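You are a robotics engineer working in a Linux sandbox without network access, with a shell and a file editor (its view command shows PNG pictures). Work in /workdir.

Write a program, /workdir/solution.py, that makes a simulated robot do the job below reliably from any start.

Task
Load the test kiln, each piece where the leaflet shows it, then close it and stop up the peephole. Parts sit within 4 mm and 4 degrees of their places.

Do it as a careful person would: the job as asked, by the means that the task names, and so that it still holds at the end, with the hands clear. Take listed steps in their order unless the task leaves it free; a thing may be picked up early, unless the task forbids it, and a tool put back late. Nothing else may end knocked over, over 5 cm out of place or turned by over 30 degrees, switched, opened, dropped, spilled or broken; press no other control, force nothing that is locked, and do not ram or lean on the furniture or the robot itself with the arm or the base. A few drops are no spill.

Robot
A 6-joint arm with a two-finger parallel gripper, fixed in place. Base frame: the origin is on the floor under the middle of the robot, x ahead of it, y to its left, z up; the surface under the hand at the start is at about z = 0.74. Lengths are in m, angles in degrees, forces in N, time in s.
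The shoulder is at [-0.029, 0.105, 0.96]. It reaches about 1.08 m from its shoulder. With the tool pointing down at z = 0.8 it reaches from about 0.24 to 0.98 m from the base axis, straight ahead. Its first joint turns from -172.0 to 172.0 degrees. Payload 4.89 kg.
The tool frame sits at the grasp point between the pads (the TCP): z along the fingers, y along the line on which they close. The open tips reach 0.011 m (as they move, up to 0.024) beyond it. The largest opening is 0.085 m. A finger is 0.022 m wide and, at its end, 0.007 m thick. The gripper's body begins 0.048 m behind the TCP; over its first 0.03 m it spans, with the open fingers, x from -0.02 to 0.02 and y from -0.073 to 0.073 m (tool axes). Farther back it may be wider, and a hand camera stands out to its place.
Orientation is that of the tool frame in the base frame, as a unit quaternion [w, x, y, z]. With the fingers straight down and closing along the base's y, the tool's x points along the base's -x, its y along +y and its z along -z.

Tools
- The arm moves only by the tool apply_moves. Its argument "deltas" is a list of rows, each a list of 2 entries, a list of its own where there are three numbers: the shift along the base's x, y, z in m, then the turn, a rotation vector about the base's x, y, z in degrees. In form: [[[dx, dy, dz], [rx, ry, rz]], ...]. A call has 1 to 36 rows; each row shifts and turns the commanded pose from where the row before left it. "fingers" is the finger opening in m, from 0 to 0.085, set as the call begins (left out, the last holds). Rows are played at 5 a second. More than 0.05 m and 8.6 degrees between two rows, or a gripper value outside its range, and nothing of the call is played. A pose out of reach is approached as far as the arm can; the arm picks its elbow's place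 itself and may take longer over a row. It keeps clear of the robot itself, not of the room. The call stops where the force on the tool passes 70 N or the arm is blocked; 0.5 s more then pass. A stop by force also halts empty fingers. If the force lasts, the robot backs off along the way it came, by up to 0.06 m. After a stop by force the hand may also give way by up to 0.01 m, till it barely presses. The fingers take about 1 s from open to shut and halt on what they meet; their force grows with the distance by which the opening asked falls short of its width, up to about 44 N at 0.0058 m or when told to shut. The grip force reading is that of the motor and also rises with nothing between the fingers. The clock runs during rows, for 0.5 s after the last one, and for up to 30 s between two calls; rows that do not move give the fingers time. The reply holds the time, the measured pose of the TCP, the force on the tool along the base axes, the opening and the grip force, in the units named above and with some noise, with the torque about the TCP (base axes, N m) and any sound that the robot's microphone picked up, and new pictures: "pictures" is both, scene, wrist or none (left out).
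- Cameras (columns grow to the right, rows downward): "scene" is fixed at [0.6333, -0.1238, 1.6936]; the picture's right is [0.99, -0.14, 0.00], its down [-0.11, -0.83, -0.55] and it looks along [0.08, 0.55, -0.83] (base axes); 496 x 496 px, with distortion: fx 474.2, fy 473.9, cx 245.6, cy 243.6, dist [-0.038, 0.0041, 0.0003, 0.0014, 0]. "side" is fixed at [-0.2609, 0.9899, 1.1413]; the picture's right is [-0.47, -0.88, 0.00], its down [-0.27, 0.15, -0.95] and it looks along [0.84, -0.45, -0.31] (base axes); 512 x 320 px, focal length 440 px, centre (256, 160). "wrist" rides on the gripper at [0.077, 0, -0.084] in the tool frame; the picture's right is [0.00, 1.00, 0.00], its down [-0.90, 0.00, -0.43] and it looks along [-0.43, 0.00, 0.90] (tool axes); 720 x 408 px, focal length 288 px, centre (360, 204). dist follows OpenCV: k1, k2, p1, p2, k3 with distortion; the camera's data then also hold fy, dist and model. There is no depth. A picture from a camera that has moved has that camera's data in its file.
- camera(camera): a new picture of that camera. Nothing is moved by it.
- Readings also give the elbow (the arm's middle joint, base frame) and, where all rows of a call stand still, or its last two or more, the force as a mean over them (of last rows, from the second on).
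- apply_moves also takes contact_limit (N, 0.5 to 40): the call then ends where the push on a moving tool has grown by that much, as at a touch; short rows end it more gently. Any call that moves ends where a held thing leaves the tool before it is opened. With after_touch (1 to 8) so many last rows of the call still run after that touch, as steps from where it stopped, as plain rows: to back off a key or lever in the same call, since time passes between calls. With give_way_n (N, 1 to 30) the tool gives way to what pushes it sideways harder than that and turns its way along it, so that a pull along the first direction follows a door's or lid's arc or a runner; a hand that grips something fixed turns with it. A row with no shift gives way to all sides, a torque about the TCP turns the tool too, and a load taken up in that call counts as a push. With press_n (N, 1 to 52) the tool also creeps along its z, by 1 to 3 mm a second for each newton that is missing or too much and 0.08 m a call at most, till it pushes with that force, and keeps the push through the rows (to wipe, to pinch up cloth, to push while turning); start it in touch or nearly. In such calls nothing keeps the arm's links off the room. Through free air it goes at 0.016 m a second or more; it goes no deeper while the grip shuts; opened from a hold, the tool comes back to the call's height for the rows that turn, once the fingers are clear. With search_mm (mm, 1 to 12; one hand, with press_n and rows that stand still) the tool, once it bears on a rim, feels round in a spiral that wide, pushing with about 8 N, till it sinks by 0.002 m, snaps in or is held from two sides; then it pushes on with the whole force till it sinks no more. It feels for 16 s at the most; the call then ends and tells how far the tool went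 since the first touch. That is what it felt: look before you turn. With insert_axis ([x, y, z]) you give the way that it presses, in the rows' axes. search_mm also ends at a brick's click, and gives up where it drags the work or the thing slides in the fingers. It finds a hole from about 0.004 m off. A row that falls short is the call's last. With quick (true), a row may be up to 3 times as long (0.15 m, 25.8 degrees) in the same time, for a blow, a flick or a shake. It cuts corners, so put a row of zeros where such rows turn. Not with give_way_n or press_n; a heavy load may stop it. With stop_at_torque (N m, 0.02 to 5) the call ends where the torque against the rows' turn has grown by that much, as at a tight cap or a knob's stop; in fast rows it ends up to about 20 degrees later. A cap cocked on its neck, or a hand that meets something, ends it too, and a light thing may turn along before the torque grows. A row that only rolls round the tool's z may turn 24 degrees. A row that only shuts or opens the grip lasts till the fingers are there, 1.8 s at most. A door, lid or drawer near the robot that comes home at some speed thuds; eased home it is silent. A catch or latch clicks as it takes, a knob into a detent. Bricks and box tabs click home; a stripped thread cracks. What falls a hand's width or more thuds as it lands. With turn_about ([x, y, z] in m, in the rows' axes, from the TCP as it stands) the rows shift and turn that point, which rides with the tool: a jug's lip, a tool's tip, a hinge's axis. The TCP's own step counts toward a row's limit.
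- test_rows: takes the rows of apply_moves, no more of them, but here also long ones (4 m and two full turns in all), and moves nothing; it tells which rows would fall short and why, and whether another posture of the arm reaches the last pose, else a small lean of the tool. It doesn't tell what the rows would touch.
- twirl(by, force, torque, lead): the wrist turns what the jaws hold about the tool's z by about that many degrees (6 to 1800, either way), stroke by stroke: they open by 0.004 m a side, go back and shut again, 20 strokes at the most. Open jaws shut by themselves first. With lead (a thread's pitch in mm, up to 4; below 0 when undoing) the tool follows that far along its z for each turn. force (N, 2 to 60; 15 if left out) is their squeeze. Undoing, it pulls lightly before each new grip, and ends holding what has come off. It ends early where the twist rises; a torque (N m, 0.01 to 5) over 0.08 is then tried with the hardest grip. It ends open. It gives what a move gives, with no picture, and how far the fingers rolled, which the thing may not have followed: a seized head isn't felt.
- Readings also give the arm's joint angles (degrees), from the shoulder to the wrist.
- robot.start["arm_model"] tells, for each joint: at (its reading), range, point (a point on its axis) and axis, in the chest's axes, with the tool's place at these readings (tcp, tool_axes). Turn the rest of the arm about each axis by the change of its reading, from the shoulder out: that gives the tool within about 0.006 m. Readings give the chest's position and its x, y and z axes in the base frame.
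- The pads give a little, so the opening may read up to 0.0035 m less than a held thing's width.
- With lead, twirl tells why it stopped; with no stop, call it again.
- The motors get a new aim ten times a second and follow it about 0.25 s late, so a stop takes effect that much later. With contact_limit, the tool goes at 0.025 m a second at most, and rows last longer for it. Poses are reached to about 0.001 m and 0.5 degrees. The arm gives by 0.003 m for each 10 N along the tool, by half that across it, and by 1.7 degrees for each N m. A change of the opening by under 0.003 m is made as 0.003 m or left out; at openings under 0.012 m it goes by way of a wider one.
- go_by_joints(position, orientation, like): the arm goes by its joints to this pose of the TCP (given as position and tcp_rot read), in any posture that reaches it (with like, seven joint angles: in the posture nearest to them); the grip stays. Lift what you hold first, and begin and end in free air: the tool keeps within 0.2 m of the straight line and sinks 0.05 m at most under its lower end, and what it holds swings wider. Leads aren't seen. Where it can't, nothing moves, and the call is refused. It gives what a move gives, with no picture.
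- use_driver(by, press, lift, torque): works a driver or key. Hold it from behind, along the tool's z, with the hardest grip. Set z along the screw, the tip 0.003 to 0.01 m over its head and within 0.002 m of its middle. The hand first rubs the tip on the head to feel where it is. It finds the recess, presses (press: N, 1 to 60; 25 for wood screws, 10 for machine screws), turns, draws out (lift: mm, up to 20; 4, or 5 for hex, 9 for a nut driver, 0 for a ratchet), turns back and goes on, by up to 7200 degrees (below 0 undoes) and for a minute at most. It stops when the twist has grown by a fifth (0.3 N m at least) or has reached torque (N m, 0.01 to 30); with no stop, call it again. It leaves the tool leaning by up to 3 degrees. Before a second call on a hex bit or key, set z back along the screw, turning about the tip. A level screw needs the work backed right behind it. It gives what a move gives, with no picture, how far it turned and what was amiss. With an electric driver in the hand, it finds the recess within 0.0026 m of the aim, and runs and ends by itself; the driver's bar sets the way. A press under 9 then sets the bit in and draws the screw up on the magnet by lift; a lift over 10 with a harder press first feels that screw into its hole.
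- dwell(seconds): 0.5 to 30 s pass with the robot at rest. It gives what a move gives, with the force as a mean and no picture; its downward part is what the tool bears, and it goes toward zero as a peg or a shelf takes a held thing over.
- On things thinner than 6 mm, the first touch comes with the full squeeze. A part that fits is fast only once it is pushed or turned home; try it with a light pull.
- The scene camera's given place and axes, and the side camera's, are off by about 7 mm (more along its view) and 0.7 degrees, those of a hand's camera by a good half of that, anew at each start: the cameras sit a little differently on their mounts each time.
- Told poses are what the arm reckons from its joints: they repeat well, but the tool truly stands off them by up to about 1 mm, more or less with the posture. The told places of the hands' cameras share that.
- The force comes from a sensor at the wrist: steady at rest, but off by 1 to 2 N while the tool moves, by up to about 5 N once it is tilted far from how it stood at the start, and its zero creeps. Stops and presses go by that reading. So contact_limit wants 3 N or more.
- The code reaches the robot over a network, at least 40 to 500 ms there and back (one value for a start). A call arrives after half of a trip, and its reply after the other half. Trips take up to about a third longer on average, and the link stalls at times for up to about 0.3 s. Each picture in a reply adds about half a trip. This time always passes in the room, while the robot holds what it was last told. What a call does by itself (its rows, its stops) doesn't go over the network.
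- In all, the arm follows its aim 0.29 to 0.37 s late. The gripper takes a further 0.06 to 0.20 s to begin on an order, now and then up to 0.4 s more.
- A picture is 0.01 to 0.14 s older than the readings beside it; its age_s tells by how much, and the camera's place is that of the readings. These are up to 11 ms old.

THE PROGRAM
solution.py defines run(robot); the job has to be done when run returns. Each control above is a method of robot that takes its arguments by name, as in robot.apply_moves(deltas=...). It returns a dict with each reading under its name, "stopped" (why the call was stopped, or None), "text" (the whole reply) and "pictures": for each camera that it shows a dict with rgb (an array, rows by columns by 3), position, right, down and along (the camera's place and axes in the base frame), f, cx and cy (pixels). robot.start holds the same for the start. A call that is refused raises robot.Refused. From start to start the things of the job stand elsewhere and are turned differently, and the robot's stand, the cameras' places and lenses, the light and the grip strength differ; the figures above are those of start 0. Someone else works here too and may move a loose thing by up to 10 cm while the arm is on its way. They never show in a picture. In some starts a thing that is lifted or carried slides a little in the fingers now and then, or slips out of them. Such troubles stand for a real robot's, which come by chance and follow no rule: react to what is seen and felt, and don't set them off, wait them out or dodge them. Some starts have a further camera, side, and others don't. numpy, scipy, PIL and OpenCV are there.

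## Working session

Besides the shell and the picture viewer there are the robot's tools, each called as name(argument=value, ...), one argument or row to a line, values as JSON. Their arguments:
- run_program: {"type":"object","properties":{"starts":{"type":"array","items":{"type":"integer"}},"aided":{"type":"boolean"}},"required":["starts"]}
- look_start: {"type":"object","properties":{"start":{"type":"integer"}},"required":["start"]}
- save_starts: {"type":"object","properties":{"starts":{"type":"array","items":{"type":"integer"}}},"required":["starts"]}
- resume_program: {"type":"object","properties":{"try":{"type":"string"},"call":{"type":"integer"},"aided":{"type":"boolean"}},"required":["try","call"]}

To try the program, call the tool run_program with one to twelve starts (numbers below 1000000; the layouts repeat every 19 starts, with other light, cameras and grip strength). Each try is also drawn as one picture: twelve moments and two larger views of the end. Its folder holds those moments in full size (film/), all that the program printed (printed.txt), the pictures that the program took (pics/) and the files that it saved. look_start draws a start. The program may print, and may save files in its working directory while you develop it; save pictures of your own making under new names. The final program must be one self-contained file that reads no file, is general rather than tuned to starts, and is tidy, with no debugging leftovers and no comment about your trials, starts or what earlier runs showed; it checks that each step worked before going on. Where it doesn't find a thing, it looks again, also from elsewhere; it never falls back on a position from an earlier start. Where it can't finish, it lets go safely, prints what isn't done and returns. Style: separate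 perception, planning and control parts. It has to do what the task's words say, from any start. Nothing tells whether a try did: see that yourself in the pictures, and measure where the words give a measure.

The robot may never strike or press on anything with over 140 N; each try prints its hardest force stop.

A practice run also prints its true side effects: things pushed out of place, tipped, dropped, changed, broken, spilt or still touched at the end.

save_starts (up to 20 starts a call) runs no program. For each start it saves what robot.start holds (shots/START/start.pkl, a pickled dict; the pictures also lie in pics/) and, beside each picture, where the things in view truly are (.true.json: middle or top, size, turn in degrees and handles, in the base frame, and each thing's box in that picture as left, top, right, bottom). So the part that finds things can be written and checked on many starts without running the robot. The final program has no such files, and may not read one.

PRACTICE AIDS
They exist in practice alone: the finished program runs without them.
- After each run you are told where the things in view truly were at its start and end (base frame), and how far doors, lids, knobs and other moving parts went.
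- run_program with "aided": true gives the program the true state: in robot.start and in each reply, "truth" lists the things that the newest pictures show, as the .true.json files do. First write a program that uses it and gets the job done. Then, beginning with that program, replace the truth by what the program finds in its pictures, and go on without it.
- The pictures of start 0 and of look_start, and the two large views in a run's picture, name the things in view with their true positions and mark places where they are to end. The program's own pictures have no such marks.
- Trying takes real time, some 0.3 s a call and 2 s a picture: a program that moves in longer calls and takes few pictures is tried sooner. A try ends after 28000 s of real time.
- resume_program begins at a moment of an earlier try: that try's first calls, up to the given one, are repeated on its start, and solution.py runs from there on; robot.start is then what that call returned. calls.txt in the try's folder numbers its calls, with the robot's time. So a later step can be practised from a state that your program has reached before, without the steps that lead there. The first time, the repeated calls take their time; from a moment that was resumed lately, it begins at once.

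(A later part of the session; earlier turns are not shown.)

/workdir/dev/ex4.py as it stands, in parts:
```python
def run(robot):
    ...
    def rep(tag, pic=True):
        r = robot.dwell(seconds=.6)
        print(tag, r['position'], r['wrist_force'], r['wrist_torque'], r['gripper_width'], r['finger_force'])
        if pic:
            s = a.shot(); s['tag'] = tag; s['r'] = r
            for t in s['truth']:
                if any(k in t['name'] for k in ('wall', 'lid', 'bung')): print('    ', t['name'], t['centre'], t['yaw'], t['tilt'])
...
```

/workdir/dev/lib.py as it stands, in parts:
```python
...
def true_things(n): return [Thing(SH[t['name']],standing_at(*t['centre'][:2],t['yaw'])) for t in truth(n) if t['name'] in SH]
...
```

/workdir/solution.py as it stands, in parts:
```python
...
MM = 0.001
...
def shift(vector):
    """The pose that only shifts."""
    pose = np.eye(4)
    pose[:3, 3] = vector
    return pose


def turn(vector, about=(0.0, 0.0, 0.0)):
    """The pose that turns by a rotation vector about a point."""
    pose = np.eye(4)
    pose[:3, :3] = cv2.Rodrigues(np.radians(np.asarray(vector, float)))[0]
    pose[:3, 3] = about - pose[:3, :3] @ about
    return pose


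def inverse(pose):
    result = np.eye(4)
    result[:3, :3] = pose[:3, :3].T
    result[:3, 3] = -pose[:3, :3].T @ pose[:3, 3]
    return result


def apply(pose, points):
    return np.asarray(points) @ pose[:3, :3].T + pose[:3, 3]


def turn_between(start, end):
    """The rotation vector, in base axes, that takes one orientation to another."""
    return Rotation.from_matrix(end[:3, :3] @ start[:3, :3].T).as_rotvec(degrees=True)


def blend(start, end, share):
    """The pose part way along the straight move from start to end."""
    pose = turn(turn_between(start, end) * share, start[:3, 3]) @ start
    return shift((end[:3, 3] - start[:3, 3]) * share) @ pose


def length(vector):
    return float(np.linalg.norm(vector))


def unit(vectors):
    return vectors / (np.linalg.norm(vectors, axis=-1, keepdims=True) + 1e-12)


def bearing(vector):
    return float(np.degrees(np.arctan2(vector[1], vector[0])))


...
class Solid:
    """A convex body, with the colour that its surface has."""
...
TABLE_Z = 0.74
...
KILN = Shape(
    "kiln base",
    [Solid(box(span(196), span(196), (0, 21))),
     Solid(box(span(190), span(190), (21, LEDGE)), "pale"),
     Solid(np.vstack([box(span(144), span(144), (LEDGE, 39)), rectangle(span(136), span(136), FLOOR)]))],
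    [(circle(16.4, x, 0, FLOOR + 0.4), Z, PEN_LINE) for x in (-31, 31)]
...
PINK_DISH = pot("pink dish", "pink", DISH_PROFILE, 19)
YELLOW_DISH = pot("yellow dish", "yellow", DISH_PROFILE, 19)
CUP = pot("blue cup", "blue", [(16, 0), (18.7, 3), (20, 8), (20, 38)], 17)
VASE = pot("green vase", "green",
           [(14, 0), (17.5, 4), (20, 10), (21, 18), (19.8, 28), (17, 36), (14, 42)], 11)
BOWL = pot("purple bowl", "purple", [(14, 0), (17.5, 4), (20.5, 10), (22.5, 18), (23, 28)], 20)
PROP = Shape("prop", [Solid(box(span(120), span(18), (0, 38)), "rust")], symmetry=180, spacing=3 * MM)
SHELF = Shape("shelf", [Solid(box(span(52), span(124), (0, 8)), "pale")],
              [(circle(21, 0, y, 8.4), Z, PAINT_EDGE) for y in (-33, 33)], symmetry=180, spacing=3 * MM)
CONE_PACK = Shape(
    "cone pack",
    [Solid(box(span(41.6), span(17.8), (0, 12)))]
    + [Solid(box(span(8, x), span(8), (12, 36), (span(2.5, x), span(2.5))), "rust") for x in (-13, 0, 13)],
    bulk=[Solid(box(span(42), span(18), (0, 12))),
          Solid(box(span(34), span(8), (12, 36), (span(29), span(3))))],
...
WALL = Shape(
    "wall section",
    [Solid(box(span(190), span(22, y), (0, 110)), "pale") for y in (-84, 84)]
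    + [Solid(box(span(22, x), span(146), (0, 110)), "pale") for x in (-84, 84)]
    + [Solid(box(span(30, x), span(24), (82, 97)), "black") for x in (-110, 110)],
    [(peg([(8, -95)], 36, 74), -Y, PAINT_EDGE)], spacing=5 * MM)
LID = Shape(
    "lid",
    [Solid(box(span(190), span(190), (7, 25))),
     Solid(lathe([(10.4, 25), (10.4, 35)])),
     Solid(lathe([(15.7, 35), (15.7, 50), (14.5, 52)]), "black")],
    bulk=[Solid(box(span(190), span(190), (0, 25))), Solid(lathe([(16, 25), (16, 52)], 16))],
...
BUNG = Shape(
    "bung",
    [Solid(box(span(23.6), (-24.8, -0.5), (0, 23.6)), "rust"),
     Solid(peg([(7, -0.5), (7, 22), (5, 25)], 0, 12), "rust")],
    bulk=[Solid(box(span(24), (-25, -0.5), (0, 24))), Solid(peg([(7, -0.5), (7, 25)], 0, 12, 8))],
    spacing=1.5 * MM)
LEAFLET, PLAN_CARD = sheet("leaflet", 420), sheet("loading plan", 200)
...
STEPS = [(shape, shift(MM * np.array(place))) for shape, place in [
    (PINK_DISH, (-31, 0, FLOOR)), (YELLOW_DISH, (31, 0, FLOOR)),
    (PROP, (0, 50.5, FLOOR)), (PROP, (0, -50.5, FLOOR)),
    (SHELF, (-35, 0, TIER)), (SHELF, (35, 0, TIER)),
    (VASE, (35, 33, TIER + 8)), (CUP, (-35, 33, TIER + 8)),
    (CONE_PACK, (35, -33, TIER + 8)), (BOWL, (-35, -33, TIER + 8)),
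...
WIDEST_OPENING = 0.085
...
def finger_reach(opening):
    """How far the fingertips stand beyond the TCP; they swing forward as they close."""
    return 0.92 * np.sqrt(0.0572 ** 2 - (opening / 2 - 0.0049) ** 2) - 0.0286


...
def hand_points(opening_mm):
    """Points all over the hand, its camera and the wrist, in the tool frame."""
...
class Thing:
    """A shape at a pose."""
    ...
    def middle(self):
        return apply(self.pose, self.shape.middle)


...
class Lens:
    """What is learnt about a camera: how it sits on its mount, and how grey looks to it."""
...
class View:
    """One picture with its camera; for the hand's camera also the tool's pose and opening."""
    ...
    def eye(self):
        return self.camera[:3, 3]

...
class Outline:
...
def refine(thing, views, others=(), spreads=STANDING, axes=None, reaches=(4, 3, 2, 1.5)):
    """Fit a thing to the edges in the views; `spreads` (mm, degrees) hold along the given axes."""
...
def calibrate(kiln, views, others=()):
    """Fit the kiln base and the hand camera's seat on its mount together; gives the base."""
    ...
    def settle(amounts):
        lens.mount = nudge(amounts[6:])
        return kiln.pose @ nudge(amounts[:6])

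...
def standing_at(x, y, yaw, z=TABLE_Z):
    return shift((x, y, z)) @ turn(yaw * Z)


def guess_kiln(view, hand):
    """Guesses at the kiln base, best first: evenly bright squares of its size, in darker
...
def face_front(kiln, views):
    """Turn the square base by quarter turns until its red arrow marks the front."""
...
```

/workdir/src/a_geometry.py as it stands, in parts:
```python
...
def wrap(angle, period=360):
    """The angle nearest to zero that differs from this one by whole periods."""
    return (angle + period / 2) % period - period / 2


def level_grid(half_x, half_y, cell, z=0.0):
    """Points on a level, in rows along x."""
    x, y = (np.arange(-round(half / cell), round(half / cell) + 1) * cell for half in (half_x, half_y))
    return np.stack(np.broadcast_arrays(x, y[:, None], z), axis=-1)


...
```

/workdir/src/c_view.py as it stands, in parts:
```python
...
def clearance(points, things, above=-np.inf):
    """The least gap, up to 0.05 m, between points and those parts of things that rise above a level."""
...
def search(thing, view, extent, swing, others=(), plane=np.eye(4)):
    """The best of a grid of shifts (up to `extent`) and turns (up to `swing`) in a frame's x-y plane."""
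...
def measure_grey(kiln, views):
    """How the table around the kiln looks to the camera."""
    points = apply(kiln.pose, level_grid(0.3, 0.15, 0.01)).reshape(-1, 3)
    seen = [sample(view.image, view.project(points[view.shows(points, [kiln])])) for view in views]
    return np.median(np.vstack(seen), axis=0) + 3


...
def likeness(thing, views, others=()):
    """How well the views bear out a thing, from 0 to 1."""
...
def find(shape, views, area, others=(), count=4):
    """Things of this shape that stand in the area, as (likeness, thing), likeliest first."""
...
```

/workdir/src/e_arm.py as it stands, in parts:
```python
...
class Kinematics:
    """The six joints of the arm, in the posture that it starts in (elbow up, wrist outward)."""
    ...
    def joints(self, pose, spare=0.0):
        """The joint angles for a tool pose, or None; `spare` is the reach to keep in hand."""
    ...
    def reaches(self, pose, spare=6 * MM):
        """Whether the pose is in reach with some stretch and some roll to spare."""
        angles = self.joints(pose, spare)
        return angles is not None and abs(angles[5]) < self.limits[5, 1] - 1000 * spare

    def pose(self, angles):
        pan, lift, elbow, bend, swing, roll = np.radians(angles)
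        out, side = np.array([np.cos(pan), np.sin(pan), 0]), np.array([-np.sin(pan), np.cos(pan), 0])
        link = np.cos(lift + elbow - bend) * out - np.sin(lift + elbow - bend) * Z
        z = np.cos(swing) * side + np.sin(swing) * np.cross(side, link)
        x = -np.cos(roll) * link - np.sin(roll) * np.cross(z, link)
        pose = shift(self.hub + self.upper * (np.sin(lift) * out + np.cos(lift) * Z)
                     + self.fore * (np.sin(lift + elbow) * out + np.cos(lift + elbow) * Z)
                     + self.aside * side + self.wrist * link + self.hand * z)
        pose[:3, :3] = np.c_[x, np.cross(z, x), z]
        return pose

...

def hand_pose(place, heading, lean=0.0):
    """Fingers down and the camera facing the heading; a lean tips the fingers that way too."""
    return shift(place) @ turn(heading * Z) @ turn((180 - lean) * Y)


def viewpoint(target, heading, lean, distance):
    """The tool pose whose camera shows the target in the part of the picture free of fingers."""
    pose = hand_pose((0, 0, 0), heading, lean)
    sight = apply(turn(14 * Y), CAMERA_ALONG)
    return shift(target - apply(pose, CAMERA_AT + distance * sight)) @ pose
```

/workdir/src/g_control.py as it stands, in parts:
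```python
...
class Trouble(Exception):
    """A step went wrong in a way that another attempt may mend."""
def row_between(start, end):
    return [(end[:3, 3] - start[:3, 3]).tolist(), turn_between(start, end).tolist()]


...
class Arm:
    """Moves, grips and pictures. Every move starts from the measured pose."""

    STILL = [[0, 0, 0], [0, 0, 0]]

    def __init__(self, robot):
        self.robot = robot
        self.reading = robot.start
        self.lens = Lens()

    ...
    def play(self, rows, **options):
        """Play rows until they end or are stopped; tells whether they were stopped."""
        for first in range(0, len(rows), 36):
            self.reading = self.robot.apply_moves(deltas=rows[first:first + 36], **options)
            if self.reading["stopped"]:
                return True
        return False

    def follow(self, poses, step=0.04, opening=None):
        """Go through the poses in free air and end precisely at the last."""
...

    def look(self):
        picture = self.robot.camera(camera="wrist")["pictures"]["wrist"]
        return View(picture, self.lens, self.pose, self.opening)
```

```bash
cd /workdir && cat > src/d_scene.py <<'E'
def aligned(thing, pose):
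    """The same thing, described by the one of its like poses that lies nearest to this pose."""
    ahead = thing.pose[:3, :3].T @ pose[:3, :2]
    yaw = bearing((ahead[0, 0] + ahead[1, 1], ahead[1, 0] - ahead[0, 1]))
    if thing.shape.symmetry:
        yaw -= wrap(yaw, thing.shape.symmetry)
    return Thing(thing.shape, thing.pose @ turn(yaw * Z))


def offset(thing, pose):
    """How far a thing is from a pose: the distance of its middle, and the turn."""
    return (length(thing.middle - apply(pose, thing.shape.middle)),
            length(turn_between(aligned(thing, pose).pose, pose)))


class Scene:
    """What is believed to stand where. The thing that is being handled is in none of the lists."""

    LIKELY = 0.5

    def __init__(self, kiln):
        self.kiln = kiln
        self.cards, self.loose, self.placed = [], [], []
        self.table = None

    @property
    def things(self):
        return [self.kiln, *self.cards, *self.loose, *self.placed]

    def take_stock(self, views):
        """Find anew all that has yet to go into the kiln, the large things first."""
        area = (shift((TABLE_Z - self.kiln.pose[2, 3]) * Z) @ self.kiln.pose, 0.75, 0.5)
        wanted = sorted((shape for shape, _ in STEPS[len(self.placed):]), key=lambda shape: -shape.radius)
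        self.loose = []
        for shape in wanted:
            found = find(shape, views, area, self.things)
            self.loose += [thing for score, thing in found[:1] if score > self.LIKELY]
        if self.table is None:
            for shape in (LEAFLET, PLAN_CARD):
                found = find(shape, views, area, self.things)
                self.cards += [thing for score, thing in found[:1] if score > 0.8 * self.LIKELY]
            corners = np.vstack([apply(thing.pose, thing.shape.corners) for thing in [self.kiln, *self.loose]])
            self.table = Solid(np.vstack([corners * (1, 1, 0), corners * (1, 1, 0) + 2 * Z]))

    def sight(self, thing, views, extent=0.06):
        """The thing as the views show it near its believed pose, or None."""
        fit = settle(thing, views, self.things)
        found = [(likeness(fit, views, self.things), fit)]
        found += find(thing.shape, views, (thing.pose, extent, extent), self.things, count=2)
        score, best = max(found, key=lambda entry: entry[0])
        if best.shape is WALL and length(best.middle - thing.middle) < 5 * MM:
            best = Thing(WALL, best.pose @ turn(90 * round(bearing(inverse(best.pose) @ thing.pose[:, 0]) / 90) * Z))
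        note('sight', thing.shape.name, round(score, 2), np.round(offset(best, thing.pose), 4), thing=best)
        return aligned(best, thing.pose) if score > self.LIKELY else None


def fit_in_hand(held, view, others):
    """A held thing (posed in the tool frame) as the view shows it, and its likeness."""
    thing = Thing(held.shape, view.tool @ held.pose)
    spreads = np.array([6, 0.5, 3, 1, 6, 1])
    slid = search(thing, view, 14 * MM, 12, others, plane=view.tool @ turn(90 * X))
    fits = [refine(guess, [view], others, spreads, view.tool) for guess in (thing, slid)]
    scores = [likeness(fit, [view], others) for fit in fits]
    best = int(scores[1] > scores[0] + 0.05)
    note('in hand', held.shape.name, np.round(scores, 2), ((inverse(view.tool) @ fits[best].pose @ inverse(held.pose))[:3, 3] / MM).round(1), turn_between(held.pose, inverse(view.tool) @ fits[best].pose).round(1), thing=fits[best])
    return Thing(held.shape, inverse(view.tool) @ fits[best].pose), scores[best]


E
cat > src/f_plan.py <<'E'
# Where the pads bear (mm in the thing's frame), the camera's heading, the width gripped, how far the
# tips may pass that point, the level that they keep above, and how little the site is liked.
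Site = namedtuple("Site", "point heading width depth floor cost", defaults=[2.5, 0])
Grip = namedtuple("Grip", "tool width cost")
Move = namedtuple("Move", "grip pick target cost")

SITES = {
    PINK_DISH: [Site((0, 0, 18), 0, 44, 12)],
    YELLOW_DISH: [Site((0, 0, 18), 0, 44, 12)],
    CUP: [Site((0, 0, 26), 0, 40, 13)],
    VASE: [Site((0, 0, 18), 0, 42, 9)],
    BOWL: [Site((0, 0, 24), 0, 46, 13)],
    PROP: [Site((0, 0, 26), 0, 18, 10)],
    SHELF: [Site((0, 0, 6), 90, 52, 5, 1.8)],
    CONE_PACK: [Site((0, 0, 8), 0, 18, 6), Site((0, 0, 8), 90, 42, 6, cost=1)],
    WALL: [Site((aside, y, 95), heading, 22, 18, cost=abs(aside) / 6)
           for y in (-84, 84) for heading in (0, 180) for aside in (0, -20, 20, -40, 40)]
    + [Site((x, aside, 95), heading, 22, 18, cost=abs(aside) / 6)
       for x in (-84, 84) for heading in (90, -90) for aside in (-30, 30, -45, 45)],
    LID: [Site((0, 0, 43), heading, 31.5, 12, 28) for heading in range(0, 90, 15)],
    BUNG: [Site((0, -17, 12), heading, 24, 9) for heading in (90, -90)]}
PICK_ROOM, PLACE_ROOM = 12 * MM, 7 * MM
HOVER = 0.07


@functools.cache
def grips(shape):
    """The ways to hold a shape, the best first. The hand leans only about its closing line."""
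    found = []
    for site, lean in itertools.product(SITES[shape], (0, 10, -10, 20, -20, 30, -30, 40)):
        room = site.point[2] - site.floor - 11 * abs(np.sin(np.radians(lean)))
        depth, width = min(site.depth, room / np.cos(np.radians(lean))) * MM, site.width * MM
        tool = hand_pose(MM * np.array(site.point), site.heading, lean) @ shift((depth - finger_reach(width)) * Z)
        if depth > 1.5 * MM and clearance(hand_at(tool, width + PICK_ROOM), [Thing(shape, np.eye(4))]) > 2 * MM:
            found.append(Grip(tool, width, site.cost + (lean / 20) ** 2 + 0.2 * (lean < 0)))
    return sorted(found, key=lambda grip: grip.cost)


def hand_at(tool, opening, held=None):
    """Points of the hand, and of what it holds, at a tool pose."""
    points = hand_points(round(opening / MM))
    if held:
        points = np.vstack([points, apply(held.pose, held.shape.shell)])
    return apply(tool, points)


class Planner:
    """Chooses grips, resting places and ways through the air."""

    RELAY_COST = 4

    def __init__(self, kinematics, scene):
        self.kinematics, self.scene = kinematics, scene

    def way_out(self, thing):
        """The straight shift that takes a thing from where it is into free air."""
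        if thing.shape is BUNG and thing.pose[2, 3] > TABLE_Z + 0.06:
            return -0.045 * thing.pose[:3, 1]
        tops = [apply(other.pose, other.shape.corners)[:, 2].max() for other in self.scene.placed
                if length((other.middle - thing.middle)[:2]) < thing.shape.radius]
        return max([HOVER, *(top + 0.02 - thing.pose[2, 3] for top in tops)]) * Z

    def stance(self, thing, grip, room):
        """The best of the tool poses that hold a thing by a grip, as (cost, pose); None if there is none."""
        out, options = shift(self.way_out(thing)), []
        for yaw in range(0, 360, thing.shape.symmetry or 15):
            tool = thing.pose @ turn(yaw * Z) @ grip.tool
            if self.kinematics.reaches(out @ tool) and self.kinematics.reaches(tool):
                gap = clearance(hand_at(tool, grip.width + room), self.scene.things, thing.pose[2, 3] + 2 * MM)
                if gap > 1.5 * MM:
                    options.append((12 * MM / gap + (self.kinematics.joints(tool)[5] / 130) ** 2, tool))
        return min(options, key=lambda option: option[0], default=None)

    def stances(self, thing, room):
        """The grips by which a thing can be held where it is, as (cost, grip, tool pose), the best first."""
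        found = [(grip, self.stance(thing, grip, room)) for grip in grips(thing.shape)]
        return sorted(((grip.cost + stance[0], grip, stance[1]) for grip, stance in found if stance),
                      key=lambda entry: entry[0])

    def onward(self, stances, thing, room, limit=np.inf):
        """Of stances taken elsewhere, the best whose grip also serves for the thing where it is."""
        best = None
        for cost, grip, tool in stances:
            if cost >= limit:
                break
            stance = self.stance(thing, grip, room)
            if stance and cost + stance[0] < limit:
                limit = cost + stance[0]
                best = Move(grip, tool, stance[1] @ inverse(grip.tool), limit)
        return best

    def move(self, thing, target):
        """How to bring a thing to its target or, where that is better, first to a rest on the table."""
        shape = thing.shape
        picks = self.stances(thing, PICK_ROOM)
        best = self.onward(picks, Thing(shape, target), PLACE_ROOM)
        if not picks or (best and best.cost < picks[0][0] + self.RELAY_COST):
            return best
        places = self.stances(Thing(shape, target), PLACE_ROOM)
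        for cost, rest in self.rests(thing) if places else ():
            limit = (best.cost if best else np.inf) - cost - self.RELAY_COST
            first = self.onward(picks, rest, PICK_ROOM, limit - places[0][0])
            second = first and self.onward(places, rest, PICK_ROOM, limit - first.cost)
            if second:
                best = first._replace(cost=first.cost + second.cost + cost + self.RELAY_COST)
        return best

    def rests(self, thing):
        """Free places on the table for a thing, as (cost, thing), the nearest first."""
        shape, found = thing.shape, []
        for point in apply(self.scene.kiln.pose, level_grid(0.55, 0.25, 0.05)).reshape(-1, 3):
            distance = length((point - thing.middle)[:2])
            if distance > 0.4 or self.scene.table.distance(point) > -0.7 * shape.radius:
                continue
            for yaw in range(0, shape.symmetry or 1, 30):
                rest = Thing(shape, standing_at(*point[:2], bearing(thing.pose[:, 0]) + yaw))
                if clearance(apply(rest.pose, shape.shell), self.scene.things) > 0.03:
                    found.append((6 * distance + abs(wrap(yaw)) / 180, rest))
        return sorted(found, key=lambda entry: entry[0])

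    def route(self, start, end, opening, held=None, others=()):
        """Tool poses from start to end that are in reach and clear, no higher than need be; or None."""
        things = [*self.scene.things, *others]

        def gap(tool):
            points = hand_at(tool, opening, held)
            return min(clearance(points, things), points[:, 2].min() - TABLE_Z)

        enough = min(0.025, gap(start) - MM, gap(end) - MM)
        best, best_gap = None, min(4 * MM, enough)
        for rise, tuck in sorted(itertools.product((0, 0.04, 0.08, 0.13, 0.2), (0, 0.03, 0.08, 0.16)), key=sum):
            level = max(start[2, 3], end[2, 3]) + rise
            poses = self.kinematics.flight(start, end, level, tuck)
            least = min(map(gap, poses)) if poses else -1
            if least >= enough:
                return poses
            if least > best_gap:
                best, best_gap = poses, least
        return best

    def outlook(self, target, heading, distance, lean=0):
        """A pose in reach and in free air from which the camera shows the target, or None."""
        for more_lean, more_turn in itertools.product((0, 8, -8, 16, 24, 32), (0, -25, 25)):
            pose = viewpoint(target, heading + more_turn, lean + more_lean, distance)
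            if self.kinematics.reaches(pose) and clearance(hand_at(pose, WIDEST_OPENING), self.scene.things) > 0.03:
                return pose
        return None


E
python - <<'E'
s=open('src/e_arm.py').read()
a=s.index('    def pose(self, angles):');b=s.index('def hand_pose(')
s=s[:a]+'''    def flight(self, start, end, level, tuck):
        """Tool poses that rise to a level, drawn in by `tuck`, go round the arm's base and come down.

        The hand turns the way that keeps the last joint off its stops. None if a pose is out of reach.
        """
        first, last = self.joints(start, -5 * MM), self.joints(end)
        if first is None or last is None:
            return None
        spin = (last[0] - last[5]) - (first[0] - first[5])
        spin += wrap(bearing(end[:, 1]) - bearing(start[:, 1]) - spin)
        unspun = turn(-spin * Z) @ end
        places = []
        for pose, angles in ((start, first), (end, last)):
            out = pose[:2, 3] - self.hub[:2]
            places.append(np.array([length(out), angles[0] + wrap(bearing(out) - angles[0]), pose[2, 3]]))
        corners = np.array([(*places[0], 0), (places[0][0] - tuck, places[0][1], level, 0),
                            (places[1][0] - tuck, places[1][1], level, 1), (*places[1], 1)])
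        poses = [start]
        for a, b in itertools.pairwise(corners):
            count = int(np.ceil(length((b - a) * (1, np.radians(a[0]), 1, np.radians(spin) / 8)) / 0.02))
            for radius, pan, z, share in np.linspace(a, b, count + 1)[1:]:
                pose = turn(spin * share * Z) @ blend(start, unspun, share)
                pose[:3, 3] = apply(turn(pan * Z), (radius, 0, z)) + self.hub * (1, 1, 0)
                if self.joints(pose, 2 * MM) is None:
                    return None
                poses.append(pose)
        return poses


'''+s[b:]
open('src/e_arm.py','w').write(s)

s=open('src/g_control.py').read()
s=s.replace('''    def look(self):''','''    def feel(self, goal, limit, fine=4 * MM, beyond=0.0):
        """Go straight to a pose, and `beyond` it, until a touch; the last part goes slowly.

        Gives how far short of the goal the tool stopped, or None if it touched nothing.
        """
        start = self.pose
        way = goal[:3, 3] - start[:3, 3]
        distance = length(way)
        slow = max(distance - fine, 0)
        marks = np.r_[np.linspace(0, slow, 1 + int(np.ceil(slow / (5 * MM))))[:-1],
                      np.linspace(slow, distance + beyond, 1 + int(np.ceil((distance + beyond - slow) / MM)))]
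        poses = [blend(start, goal, mark / distance) for mark in marks]
        if self.play([row_between(a, b) for a, b in itertools.pairwise(poses)], contact_limit=limit):
            return float((goal[:3, 3] - self.pose[:3, 3]) @ unit(way))
        return None

    def set_fingers(self, opening):
        self.play([self.STILL] * 4, fingers=float(np.clip(opening, 0, WIDEST_OPENING)))

    def look(self):''')
open('src/g_control.py','w').write(s)
E
cat > src/h_job.py <<'E'


class Loader:
    """Does the leaflet's steps one after the other, and checks each."""

    ATTEMPTS = 6
    CLOSE_ENOUGH = (2.3 * MM, 2.3)

    def __init__(self, robot):
        self.arm = Arm(robot)
        self.kinematics = Kinematics(robot.start)
        self.scene = self.planner = None

    def run(self):
        self.survey()
        for shape, place in STEPS:
            self.load(shape, self.scene.kiln.pose @ place)
        self.go(self.planner.outlook(self.scene.kiln.middle, bearing(self.scene.kiln.pose[:, 1]), 0.42, 15))

    # ---- getting about and looking

    def go(self, pose, opening=WIDEST_OPENING, held=None, others=()):
        poses = None if pose is None else self.planner.route(self.arm.pose, pose, opening, held, others)
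        if poses is None:
            raise Trouble("there is no clear way")
        self.arm.follow(poses, 0.03 if held else 0.045, None if held else opening)

    def look_from(self, outlooks, others=()):
        """Pictures from those of the outlooks (target, heading, distance, lean) that can be got to."""
        views = []
        for outlook in outlooks:
            try:
                self.go(self.planner.outlook(*outlook), others=others)
                views.append(self.arm.look())
            except Trouble as trouble:
                note('no view', trouble)
        return views

    def look_over_table(self):
        kiln = self.scene.kiln.pose
        ahead = bearing(kiln[:, 1])
        return self.look_from((apply(kiln, (x, y, 0)), ahead + veer, distance, lean) for x, y, veer, distance, lean in [
            (-0.3, 0.17, 10, 0.46, 22), (-0.4, -0.16, 0, 0.42, 3), (0, -0.17, 0, 0.42, 3),
            (0.4, -0.16, 0, 0.42, 3), (0.33, 0.15, -10, 0.46, 22), (0, 0.2, 0, 0.47, 24)])

    def survey(self):
        start = self.arm.robot.start
        guess = guess_kiln(View(start["pictures"]["scene"], Lens()), self.arm.pose[:3, 3])[0]
        self.scene = Scene(guess)
        self.planner = Planner(self.kinematics, self.scene)
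        views = self.look_from([(guess.middle, bearing(guess.middle), 0.38, 0)])
        kiln = self.scene.kiln = face_front(guess_kiln(views[0], self.arm.pose[:3, 3])[0], views)
        ahead = bearing(kiln.pose[:, 1])
        views += self.look_from((kiln.middle, ahead + veer, 0.28, lean)
                                for veer, lean in ((-135, -15), (-65, 0), (65, 0), (135, -15)))
        kiln = self.scene.kiln = face_front(calibrate(kiln, views), views)
        self.arm.lens.grey = measure_grey(kiln, views)
        views += self.look_over_table()
        self.scene.kiln = calibrate(kiln, views)
        self.scene.take_stock(views)
        note('survey', self.scene.kiln.pose[:3, 3].round(4), round(bearing(self.scene.kiln.pose[:, 0]), 2), len(views), len(self.scene.loose), len(self.scene.cards), scene=self.scene)

    def seek(self, shape, last):
        """Find a thing: where it is believed to be, around its last place, then all over the table."""
        if last:
            ahead = bearing(last.middle)
            views = self.look_from([(last.middle, ahead + veer, 0.33, 10) for veer in (-30, 30)], [last])
            for z in {round(last.pose[2, 3], 3), TABLE_Z}:
                thing = views and self.scene.sight(Thing(shape, standing_at(*last.middle[:2], bearing(last.pose[:, 0]), z)), views, 0.2)
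                if thing:
                    return thing
        if last or not any(thing.shape is shape for thing in self.scene.loose):
            self.scene.take_stock(self.look_over_table())
        for thing in self.scene.loose:
            if thing.shape is shape:
                self.scene.loose.remove(thing)
                return thing
        raise Trouble("it is nowhere to be seen")

    # ---- handling

    def load(self, shape, target):
        """Bring one thing to its place, and see that it is there."""
        thing = last = None
        for _ in range(self.ATTEMPTS):
            try:
                thing = thing or self.seek(shape, last)
                distance, angle = offset(thing, target)
                if distance < self.CLOSE_ENOUGH[0] and angle < self.CLOSE_ENOUGH[1]:
                    note('placed', shape.name, round(distance / MM, 1), round(angle, 1))
                    self.scene.placed.append(thing)
                    return
                last = thing
                move, held = self.pick(thing, target)
                last = Thing(shape, move.target)
                thing = self.put(held, move)
            except Trouble as trouble:
                print(f"{shape.name}: {trouble}")
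                thing = None
        raise Trouble(f"the {shape.name} could not be put in its place")

    def pick(self, thing, target):
        """Take a thing up; gives the move that it is taken for and its pose in the tool frame."""
        for _ in range(4):
            move = self.planner.move(thing, target)
            if move is None:
                raise Trouble("no grip serves")
            note('move', thing.shape.name, round(move.cost, 1), round(move.grip.cost, 1), self.kinematics.joints(move.pick).round(), 'relay' if offset(Thing(thing.shape, move.target), target)[0] > .01 else '')
            out = shift(self.planner.way_out(thing))
            self.go(out @ move.pick, move.grip.width + PICK_ROOM, others=[thing])
            seen = self.scene.sight(thing, [self.arm.look()])
            if seen is None:
                raise Trouble("it is not where it was")
            distance, angle = offset(seen, thing.pose)
            tool, thing = seen.pose @ inverse(thing.pose) @ move.pick, seen
            if distance < 5 * MM and angle < 4:
                break
        else:
            raise Trouble("it does not stay in one place")
        self.arm.follow([out @ tool])
        if self.arm.feel(tool, 6) is not None:
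            self.arm.follow([out @ tool], 0.02)
            raise Trouble("the fingers met something on their way down")
        self.arm.set_fingers(move.grip.width - 8 * MM)
        note('grip', round(self.arm.opening / MM, 1), self.arm.reading['finger_force'], self.arm.reading['wrist_force'], ((self.arm.pose - tool)[:3, 3] / MM).round(1))
        if abs(self.arm.opening - move.grip.width + MM) > 4.5 * MM:
            self.arm.set_fingers(move.grip.width + PICK_ROOM)
            self.arm.follow([out @ tool], 0.02)
            raise Trouble("the fingers did not shut on it")
        held = Thing(thing.shape, inverse(move.grip.tool))
        fit_in_hand(held, self.arm.look(), self.scene.things)
        self.arm.follow([out @ tool], 0.02)
        return move, held

    def put(self, held, move):
        """Set a held thing down at the move's target; gives it as it is then seen, or None."""
        thing = Thing(held.shape, move.target)
        way = self.planner.way_out(thing)
        self.go(shift(way) @ thing.pose @ inverse(held.pose), move.grip.width, held)
        held, score = fit_in_hand(held, self.arm.look(), self.scene.things)
        tool = thing.pose @ inverse(held.pose)
        self.arm.follow([shift(way) @ tool])
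        short = self.arm.feel(tool, 5, beyond=4 * MM)
        note('touch', short and round(short / MM, 1), self.arm.reading['wrist_force'], round(self.arm.opening / MM, 1))
        self.arm.set_fingers(move.grip.width + PLACE_ROOM)
        self.arm.follow([shift(way) @ tool], 0.02)
        self.arm.set_fingers(WIDEST_OPENING)
        return self.scene.sight(thing, [self.arm.look()])


def run(robot):
    Loader(robot).run()
E
cat > dev/hook.py <<'E'

# ---- dev hook
import pickle, traceback, time
_notes = []
def note(*a, thing=None, scene=None):
    _notes.append((_L.n, len(_L.shots) - 1, ' '.join(map(str, a)), thing and (thing.shape.name, thing.pose), scene and [(t.shape.name, t.pose) for t in scene.things]))
class _Log:
    def __init__(s, robot): s._r = robot; s.start = robot.start; s.Refused = robot.Refused; s.shots = []; s.last = robot.start; s.n = 0; s.calls = []
    def __getattr__(s, name):
        f = getattr(s._r, name)
        def call(**kw):
            r = f(**kw); s.n += 1
            if 'position' in r: s.last = r
            s.calls.append((s.n, name, kw, {k: v for k, v in r.items() if k != 'pictures'}))
            if r.get('stopped') and 'contact_limit' not in kw or 'sound' in r: note('!!', r.get('stopped'), r.get('sound'))
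            for cam, p in (r.get('pictures') or {}).items():
                s.shots.append(dict(cam=cam, pic=p, n=s.n, r={k: s.last[k] for k in ('position', 'tcp_rot', 'gripper_width', 't')}, truth=r.get('truth')))
            return r
        return call
_run = run
_print = print
def print(*a): note('PRINT', *a); _print(*a)
_Arm_init = Arm.__init__
def _init(self, robot): _Arm_init(self, robot); _L.lens = self.lens
Arm.__init__ = _init
def run(robot):
    global _L
    _L = _Log(robot); t0 = time.process_time()
    try: _run(_L)
    except Exception: note(traceback.format_exc()); _print(traceback.format_exc()[-400:])
    finally:
        note('cpu', round(time.process_time() - t0), 'sim', _L.last['t'], 'pictures', len(_L.shots))
        for s in _L.shots: s['pic'] = {**s['pic'], 'rgb': None}
        pickle.dump(dict(start={k: v for k, v in robot.start.items() if k != 'pictures'}, shots=_L.shots, notes=_notes, calls=_L.calls, mount=_L.lens.mount, grey=_L.lens.grey), open('log.pkl', 'wb'))
        open('notes.txt', 'w').write('\n'.join(f'{n} p{i} {t}' for n, i, t, _, _ in _notes) + '\n')
E
cat > dev/build.sh <<'E'
#!/bin/sh
cd /workdir && cat src/*.py dev/hook.py > solution.py && python -c "import solution" && rm -rf __pycache__
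E
chmod +x dev/build.sh; dev/build.sh; sed -i '2a def note(*a,**k): pass' dev/lib.py; ls runs/007_start0/pics | head -5; head -c 600 runs/007_start0/calls.txt
cat > dev/t9.py <<'E'
exec(open('/workdir/dev/lib.py').read())
cal=pickle.load(open('dev/cal.pkl','rb'))
for n in map(int,sys.argv[1:]):
    s=pickle.load(open(f'shots/{n}/start.pkl','rb'));kin=Kinematics(s)
    if n in cal: k=Thing(KILN,cal[n][0])
    else:
        k=guess_kiln(View(s['pictures']['scene'],Lens()),np.array(s['position']))[0];k=Thing(KILN,standing_at(*k.pose[:2,3],-45))
    sc=Scene(k);sc.loose=true_things(n);c=np.vstack([apply(t.pose,t.shape.corners) for t in sc.things]);sc.table=Solid(np.vstack([c*(1,1,0),c*(1,1,0)+2*Z]))
    P=Planner(kin,sc);out='';t0=time.time()
    for sh,pl in STEPS:
        t=next(x for x in sc.loose if x.shape is sh);sc.loose.remove(t);T=k.pose@pl;out+=' | '+sh.name[:4]
        for i in range(3):
            t1=time.time();m=P.move(t,T)
            if m is None: out+=' NONE';break
            held=Thing(sh,inverse(m.grip.tool));e=Thing(sh,m.target)
            r=P.route(shift(P.way_out(t))@m.pick,shift(P.way_out(e))@m.target@m.grip.tool,m.grip.width,held)
            if m.cost>3.5 or i or r is None: out+=' c%.1f g%.1f%s(%.0fs)'%(m.cost,m.grip.cost,'' if r else ' NOROUTE',time.time()-t1)
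            t=e
            if offset(t,T)[0]<.001: break
        sc.placed.append(Thing(sh,T))
    print(n,round(time.time()-t0),out,flush=True)
E
export OMP_NUM_THREADS=1 OPENBLAS_NUM_THREADS=1; python dev/t9.py 0 1 2 3 4 5 6 7 8 > /tmp/o1 & python dev/t9.py 9 10 11 12 13 14 15 16 17 18 > /tmp/o2; wait; cat /tmp/o1 /tmp/o2
```

```text
000_scene.json
000_scene.png
000_side.json
000_side.png
000_wrist.json
1 3.1 s apply_moves
2 3.2 s camera
3 8.7 s apply_moves
4 8.8 s camera
5 12.1 s apply_moves
6 12.2 s camera
7 15.4 s apply_moves
8 15.6 s camera
9 18.8 s apply_moves
10 19.8 s apply_moves
11 20.7 s apply_moves
12 20.9 s camera
13 24.1 s apply_moves
14 25.1 s apply_moves
15 26.0 s apply_moves
16 26.1 s camera
17 31.4 s apply_moves
18 32.3 s apply_moves
19 33.3 s apply_moves
20 33.4 s camera
21 36.0 s apply_moves
22 37.0 s apply_moves
23 38.0 s apply_moves
24 38.1 s camera
25 40.7 s apply_moves
26 41.7 s apply_moves
27 42.6 s apply_moves
28 42.8 s camera
29 46.2 s apply_moves
30 47.2 s apply_move0 3  | pink | yell | prop | prop | shel | shel c3.7 g0.2(0s) | gree | blue | cone | purp | wall c5.7 g4.0(0s) | lid | bung c4.9 g0.2(1s)
1 2  | pink | yell | prop NONE | prop | shel | shel c3.9 g0.2(0s) | gree | blue | cone | purp | wall | lid | bung NONE
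2 2  | pink | yell | prop | prop | shel | shel c3.6 g0.2(0s) | gree | blue | cone | purp | wall c10.6 g8.5(0s) | lid | bung c4.7 g0.2(0s)
3 3  | pink | yell | prop | prop | shel | shel c8.3 g0.5(0s) | gree | blue | cone | purp | wall c9.4 g2.2(1s) c1.8 g0.2(0s) | lid | bung c4.1 g0.2(0s)
4 2  | pink | yell | prop | prop | shel | shel c3.8 g0.2(0s) | gree | blue | cone | purp c4.1 g1.2(0s) | wall | lid | bung c3.9 g0.2(0s)
5 2  | pink | yell | prop | prop | shel | shel | gree | blue | cone | purp | wall | lid | bung c5.0 g0.2(0s)
6 2  | pink | yell | prop | prop | shel | shel c3.8 g0.2(0s) | gree | blue | cone | purp | wall | lid | bung c8.3 g4.0(0s)
7 3  | pink | yell | prop | prop | shel | shel c3.6 g0.2(0s) | gree | blue | cone | purp | wall | lid | bung c3.9 g0.2(0s)
8 3  | pink | yell | prop | prop | shel | shel | gree | blue | cone | purp | wall c9.8 g2.2(1s) c1.7 g0.0(0s) | lid | bung c4.0 g0.2(0s)
9 3  | pink | yell | prop | prop | shel | shel c4.4 g0.2(0s) | gree | blue | cone | purp | wall c3.9 g2.2(0s) | lid | bung c5.8 g0.5(0s)
10 3  | pink | yell | prop | prop c7.3 g2.2(0s) | shel | shel c3.6 g0.2(0s) | gree | blue | cone | purp | wall | lid | bung c4.8 g0.2(0s)
11 3  | pink | yell | prop | prop c7.7 g4.0(0s) | shel | shel c4.6 g0.2(0s) | gree | blue | cone | purp | wall | lid | bung c5.4 g0.2(0s)
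12 3  | pink | yell | prop | prop | shel | shel c4.0 g0.2(0s) | gree | blue | cone | purp | wall | lid | bung c4.4 g0.2(0s)
13 2  | pink | yell | prop | prop | shel | shel c3.7 g0.2(0s) | gree | blue | cone | purp | wall | lid | bung c3.9 g0.2(0s)
14 3  | pink | yell | prop | prop | shel | shel | gree | blue | cone | purp | wall | lid | bung c5.2 g0.2(1s)
15 2  | pink | yell | prop | prop | shel | shel c3.8 g0.2(0s) | gree | blue | cone | purp | wall | lid | bung c3.9 g0.2(0s)
16 3  | pink | yell | prop | prop | shel | shel | gree | blue | cone | purp | wall c10.7 g8.5(0s) | lid | bung c9.9 g0.0(1s) c4.8 g0.2(1s)
17 2  | pink | yell | prop | prop | shel | shel c4.3 g0.2(0s) | gree | blue | cone | purp | wall | lid | bung c4.1 g0.2(0s)
18 3  | pink | yell | prop | prop | shel | shel c3.9 g0.2(0s) | gree | blue | cone | purp | wall | lid | bung c4.9 g0.2(0s)
```

run_program(
  starts=[5],
)

```text
start 5: the program ran to its end; ended at 752 s after 355 calls; force stops 0; side effects: none; picture: runs/008_start5/film.png
truly, at the start (base frame, m): kiln prop middle [0.243, 0.676, 0.759], turned 39.0 degrees; kiln shelf middle [0.308, 0.642, 0.744], turned -41.0 degrees; kiln prop middle [0.139, 0.771, 0.759], turned -77.0 degrees; kiln shelf middle [0.364, 0.571, 0.744], turned -48.0 degrees; pink unfired dish middle [0.912, 0.181, 0.751], turned -148.0 degrees; yellow unfired dish middle [0.737, 0.485, 0.751], turned 144.0 degrees; blue unfired cup middle [0.785, 0.098, 0.759], turned 142.0 degrees; green unfired vase middle [0.458, 0.461, 0.761], turned 72.0 degrees; purple unfired bowl middle [0.71, 0.262, 0.754], turned -26.0 degrees; witness cone pack middle [0.612, 0.334, 0.758], turned -113.0 degrees; kiln wall section middle [0.378, 0.923, 0.795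], turned 72.0 degrees; kiln lid middle [0.846, 0.361, 0.766], turned -35.0 degrees; peephole bung middle [0.529, 0.368, 0.752], turned 43.0 degrees
truly, at the end (base frame, m): kiln prop middle [0.537, 0.524, 0.802], turned -45.0 degrees; kiln shelf middle [0.598, 0.534, 0.825], turned -45.0 degrees; kiln prop middle [0.609, 0.595, 0.802], turned 135.0 degrees; kiln shelf middle [0.548, 0.583, 0.825], turned -45.0 degrees; pink unfired dish middle [0.551, 0.581, 0.794], turned -72.0 degrees; yellow unfired dish middle [0.595, 0.537, 0.794], turned 142.0 degrees; blue unfired cup middle [0.571, 0.607, 0.849], turned 109.0 degrees; green unfired vase middle [0.622, 0.558, 0.851], turned 59.0 degrees; purple unfired bowl middle [0.525, 0.562, 0.844], turned 0.0 degrees; witness cone pack middle [0.574, 0.511, 0.848], turned -45.0 degrees; kiln wall section middle [0.573, 0.559, 0.83], turned -45.0 degrees; kiln lid middle [0.574, 0.56, 0.904], turned -45.0 degrees; peephole bung middle [0.471, 0.408, 0.752], turned -46.0 degrees; test kiln leaflet middle [0.737, 0.747, 0.873], turned -37.0 degrees
shelf: it is not where it was
bung: the fingers met something on their way down
bung: the fingers met something on their way down
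bung: the fingers met something on their way down
bung: the fingers met something on their way down

  File "solution.py", line 1326, in run
    Loader(robot).run()
    ~~~~~~~~~~~~~~~~~^^
  File "solution.py", line 1191, in run
    self.load(shape, self.scene.kiln.pose @ place)
    ~~~~~~~~~^^^^^^^^^^^^^^^^^^^^^^^^^^^^^^^^^^^^^
  File "solution.py", line 1274, in load
    raise Trouble(f"the {shape.name} could not be put in its place")
<run_path>.Trouble: the bung could not be put in its place
```

```bash
cd /workdir && cat runs/008_start5/notes.txt | cut -c1-170; ls runs/008_start5/pics | tail -4
```

```text
25 p10 survey [0.5722 0.5592 0.7391] -44.98 11 13 2
25 p10 move pink dish 0.6 0.0 [  3.  66.  43. 108.  90.  34.] 
27 p11 sight pink dish 0.9 [0.0005 0.    ]
30 p11 grip 43.5 39.8 [-0.1, -0.2, 0.0] [ 0.4 -0.1  0.4]
31 p12 in hand pink dish [0.75 0.75] [ 0.4 -0.5  0.3] [0.4 0.5 0. ]
36 p13 in hand pink dish [0.75 0.75] [0.3 0.1 0.4] [0.2 1.1 0. ]
38 p13 touch 1.2 [-0.2, 0.5, 0.3] 43.5
43 p14 sight pink dish 0.81 [0.0006 0.    ]
43 p14 placed pink dish 0.6 0.0
43 p14 move yellow dish 1.2 0.0 [ 26.  60.  56. 115.  90.  55.] 
45 p15 sight yellow dish 0.9 [0.0001 0.    ]
48 p15 grip 43.2 35.6 [-0.2, -0.1, -0.2] [ 0.  -0.1  0.5]
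49 p16 in hand yellow dish [0.74 0.72] [ 0.6 -0.8  0.2] [0.6 0.4 0. ]
54 p17 in hand yellow dish [0.72 0.72] [ 0.1 -0.4  0.3] [-0.1 -0.3  0. ]
58 p17 touch 0.7 [-0.3, 0.1, 0.3] 43.2
62 p18 sight yellow dish 0.86 [0.0004 0.    ]
62 p18 placed yellow dish 0.4 0.0
62 p18 move prop 1.7 0.0 [ 74.  51.  71. 122.  90. -29.] 
64 p19 sight prop 0.89 [0.0004 0.2133]
67 p19 grip 17.9 31.2 [-0.4, 0.3, 0.1] [ 0.  -0.2  0.7]
68 p20 in hand prop [0.9 0.9] [-0.4  0.6  1.9] [-0.   0.2  0. ]
72 p21 in hand prop [0.92 0.93] [ 0.6 -0.7  1.4] [ 0.1 -0.1 -0. ]
75 p21 touch -0.2 [-0.3, 0.1, 0.5] 17.9
81 p22 sight prop 0.83 [0.0009 0.2564]
81 p22 placed prop 0.9 0.3
81 p22 move prop 1.6 0.0 [ 64.  42.  88. 130.  90.  25.] 
83 p23 sight prop 0.91 [0.0004 0.1191]
86 p23 grip 17.9 31.3 [-0.5, 0.0, 0.3] [ 0.7 -0.6  0.2]
87 p24 in hand prop [0.92 0.93] [-0.1  0.3  0.6] [ 0.  -0.1  0.1]
91 p25 in hand prop [0.91 0.91] [ 0.  -0.8  0.6] [ 0.1 -0.2 -0. ]
95 p25 touch -0.3 [-0.3, 0.3, 0.6] 17.9
101 p26 sight prop 0.93 [0.0011 0.0459]
101 p26 placed prop 1.1 0.0
101 p26 move shelf 2.2 0.0 [ 50.  39.  98. 137.  90.   8.] 
103 p27 sight shelf 0.93 [0.0003 0.0646]
108 p27 grip 52.0 39.4 [-0.4, 0.1, 1.4] [ 0.7 -0.1  0.7]
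109 p28 in hand shelf [0.91 0.91] [0.8 0.5 0.1] [-0.1 -0.   0.2]
114 p29 in hand shelf [0.87 0.87] [0.6 0.7 0.2] [-0.1 -0.   0.2]
118 p29 touch 1.0 [-0.3, -0.1, 0.7] 52.0
122 p30 sight shelf 0.88 [0.0003 0.1099]
122 p30 placed shelf 0.3 0.1
122 p30 move shelf 3.5 0.2 [ 51.  37. 106. 153.  91.   8.] 
124 p31 sight shelf 0.0 [0.0115 9.7609]
124 p31 PRINT shelf: it is not where it was
128 p33 sight shelf 0.88 [0.0907 6.7749]
128 p33 move shelf 3.3 0.2 [ 58.  41.  98. 149.  92.   9.] 
130 p34 sight shelf 0.94 [0.0003 0.0017]
133 p34 grip 52.0 39.8 [-0.9, -0.5, 0.7] [ 0.5  0.1 -0.1]
134 p35 in hand shelf [0.91 0.91] [ 0.3  0.6 -0.4] [-0.5 -0.1 -0. ]
137 p36 in hand shelf [0.8 0.8] [ 0.3  0.4 -0.2] [-0.4 -0.1  0. ]
141 p36 touch 0.8 [-0.1, 0.8, 0.6] 52.0
147 p37 sight shelf 0.88 [0.0009 0.2808]
147 p37 placed shelf 0.9 0.3
147 p37 move green vase 0.6 0.0 [ 37.  34. 105. 140.  90.  -7.] 
150 p38 sight green vase 0.7 [0.0002 0.    ]
153 p38 grip 41.9 39.6 [-0.3, 0.0, 0.3] [-0.3  0.4  0.2]
154 p39 in hand green vase [0.73 0.73] [ 1.1  0.2 -0.9] [-0.2 -0.2 -0. ]
159 p40 in hand green vase [0.69 0.63] [ 1.2  0.6 -0.5] [ 0.2  0.1 -0. ]
161 p40 touch 1.8 [-0.2, 0.3, 0.5] 41.9
165 p41 sight green vase 0.67 [0.0024 0.    ]
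165 p41 move green vase 0.5 0.0 [ 35.  48.  63. 111.  90.   5.] 
167 p42 sight green vase 0.69 [0.0003 0.    ]
170 p42 grip 41.9 39.8 [-0.4, -0.3, 0.2] [0.4 0.7 0.7]
171 p43 in hand green vase [0.68 0.68] [ 2.1  0.3 -1.1] [ 0.3  0.4 -0. ]
175 p44 in hand green vase [0.69 0.69] [ 1.7  0.2 -1. ] [ 0.2 -0.1 -0. ]
177 p44 touch 2.1 [-0.3, 0.1, 0.6] 41.9
181 p45 sight green vase 0.68 [0.0019 0.    ]
181 p45 placed green vase 1.9 0.0
181 p45 move blue cup 1.0 0.0 [ -3.  46.  81. 127.  90.  -5.] 
185 p46 sight blue cup 0.89 [0.0004 0.    ]
188 p46 grip 38.7 34.8 [-0.3, -0.4, -0.3] [ 0.2 -0.   0.1]
189 p47 in hand blue cup [0.86 0.86] [0.  0.  0.7] [-0.2 -0.6 -0. ]
194 p48 in hand blue cup [0.73 0.73] [ 0.  -0.2  0.6] [-0.2 -0.8 -0. ]
197 p48 touch 1.3 [-0.2, -0.4, 0.9] 38.7
201 p49 sight blue cup 0.86 [0.0004 0.    ]
201 p49 placed blue cup 0.4 0.0
201 p49 move cone pack 1.8 1.0 [ 19.  38.  99. 137.  90.  42.] 
203 p50 sight cone pack 0.82 [0.0006 0.2353]
207 p50 grip 41.9 39.5 [-0.8, -0.4, 0.0] [-0.4  0.3  0.4]
208 p51 in hand cone pack [0.71 0.7 ] [-0.3 -0.4  0. ] [-0.2 -1.9 -0.1]
212 p52 in hand cone pack [0.79 0.79] [-0.9  0.6  0.3] [-0.1 -1.1 -0.1]
214 p52 touch 1.2 [-0.6, 0.0, 0.5] 41.9
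218 p53 sight cone pack 0.73 [0.0004 0.1626]
218 p53 placed cone pack 0.4 0.2
218 p53 move purple bowl 1.4 0.0 [ 11.  43.  88. 131.  90. -38.] 
220 p54 sight purple bowl 0.63 [0.0005 0.    ]
223 p54 grip 44.0 24.6 [-0.3, 0.3, -0.1] [-0.1 -0.2  0.1]
224 p55 in hand purple bowl [0.57 0.57] [-0.   0.5 -0.1] [-0.2  0.5 -0. ]
229 p56 in hand purple bowl [0.64 0.64] [-0.1  0.4 -0.3] [-0.2  0.1 -0. ]
233 p56 touch 2.4 [-0.4, 0.2, 0.3] 44.0
239 p57 sight purple bowl 0.67 [0.002 0.   ]
239 p57 placed purple bowl 2.0 0.0
239 p57 move wall section 2.6 1.0 [ 57.  72.  27. 118.  85. -14.] 
241 p58 sight wall section 0.82 [0.0005 0.1334]
244 p58 grip 22.1 40.3 [0.8, 0.5, -0.9] [ 0.6 -0.4  0.1]
245 p59 in hand wall section [0.74 0.6 ] [ 0.   0.9 -0.2] [-0.  -0.1  0.1]
252 p60 in hand wall section [0.55 0.55] [ 0.4 -0.2  0.2] [ 0.2 -0.1 -0.2]
254 p60 touch 0.4 [-1.1, 0.5, -4.1] 22.1
258 p61 sight wall section 0.9 [0.0006 0.199 ]
258 p61 placed wall section 0.6 0.2
258 p61 move lid 0.6 0.0 [ 16.  63.  44. 107.  90. -10.] 
260 p62 sight lid 0.94 [0.0005 0.0638]
263 p62 grip 31.7 39.9 [-1.4, -0.2, 0.8] [ 0.   0.3 -0.2]
264 p63 in hand lid [0.83 0.83] [ 0.2  0.1 -0.3] [-0.1  0.  -0.5]
267 p64 in hand lid [0.77 0.77] [0.4 0.1 0.4] [-0.1 -0.  -0.4]
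269 p64 touch -0.6 [-0.8, 0.0, -2.7] 31.7
273 p65 sight lid 0.85 [0.001  0.1264]
273 p65 placed lid 1.0 0.1
273 p65 move bung 4.7 0.2 [  20.   34.  106.  136.   81. -114.] 
276 p66 sight bung 0.86 [0.0004 0.252 ]
279 p66 grip 24.0 39.8 [0.2, 0.3, -0.1] [ 0.1 -0.   0.6]
280 p67 in hand bung [0.82 0.81] [-0.3  0.1  0. ] [-0.2  0.9 -0.3]
283 p68 in hand bung [0.86 0.86] [0.5 0.2 0.5] [-0.3 -0.6 -0.5]
285 p68 touch -0.6 [-1.6, 0.1, -1.0] 24.0
289 p69 sight bung 0.64 [0.0043 0.1277]
289 p69 move bung 4.9 0.2 [ 32.  26. 105. 141.  88. -13.] 
291 p70 sight bung 0.68 [0.004 0.018]
294 p70 grip 24.0 40.2 [-0.7, 0.2, 0.0] [-0.  -0.7 -0.1]
295 p71 in hand bung [0.78 0.42] [-0.3  0.  -0.1] [ 0.2 -0.9 -0.3]
298 p72 in hand bung [0.76 0.75] [ 1.7  0.1 -1.9] [-0.1 -1.8 -0.4]
302 p72 touch 23.7 [-0.9, 0.4, 1.4] 24.0
306 p73 sight bung 0.0 [0.0078 2.6197]
311 p75 sight bung 0.44 [ 0.1337 93.1549]
311 p75 sight bung 0.78 [8.410000e-02 1.793976e+02]
311 p75 move bung 8.5 0.5 [ 33.  36.  99. 126.  92. -11.] 
313 p76 sight bung 0.7 [0.0003 0.2141]
318 p76 PRINT bung: the fingers met something on their way down
323 p78 sight bung 0.76 [0.0004 0.2126]
323 p78 move bung 8.3 0.5 [ 33.  36.  99. 126.  92. -11.] 
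325 p79 sight bung 0.71 [0.0004 0.1413]
330 p79 PRINT bung: the fingers met something on their way down
334 p81 sight bung 0.76 [0.0002 0.0201]
334 p81 move bung 8.3 0.5 [ 33.  36.  99. 126.  92. -11.] 
336 p82 sight bung 0.71 [2.000e-04 3.352e-01]
341 p82 PRINT bung: the fingers met something on their way down
347 p84 sight bung 0.75 [0.0004 0.2179]
347 p84 move bung 8.3 0.5 [ 33.  36.  99. 126.  92. -11.] 
350 p85 sight bung 0.72 [0.0003 0.1636]
355 p85 PRINT bung: the fingers met something on their way down
355 p85 Traceback (most recent call last):
  File "solution.py", line 1355, in run
    try: _run(_L)
         ~~~~^^^^
  File "solution.py", line 1326, in run
    Loader(robot).run()
    ~~~~~~~~~~~~~~~~~^^
  File "solution.py", line 1191, in run
    self.load(shape, self.scene.kiln.pose @ place)
    ~~~~~~~~~^^^^^^^^^^^^^^^^^^^^^^^^^^^^^^^^^^^^^
  File "solution.py", line 1274, in load
    raise Trouble(f"the {shape.name} could not be put in its place")
<run_path>.Trouble: the bung could not be put in its place

355 p85 cpu 61 sim 752.2 pictures 86
393_wrist.json
393_wrist.png
396_wrist.json
396_wrist.png
```

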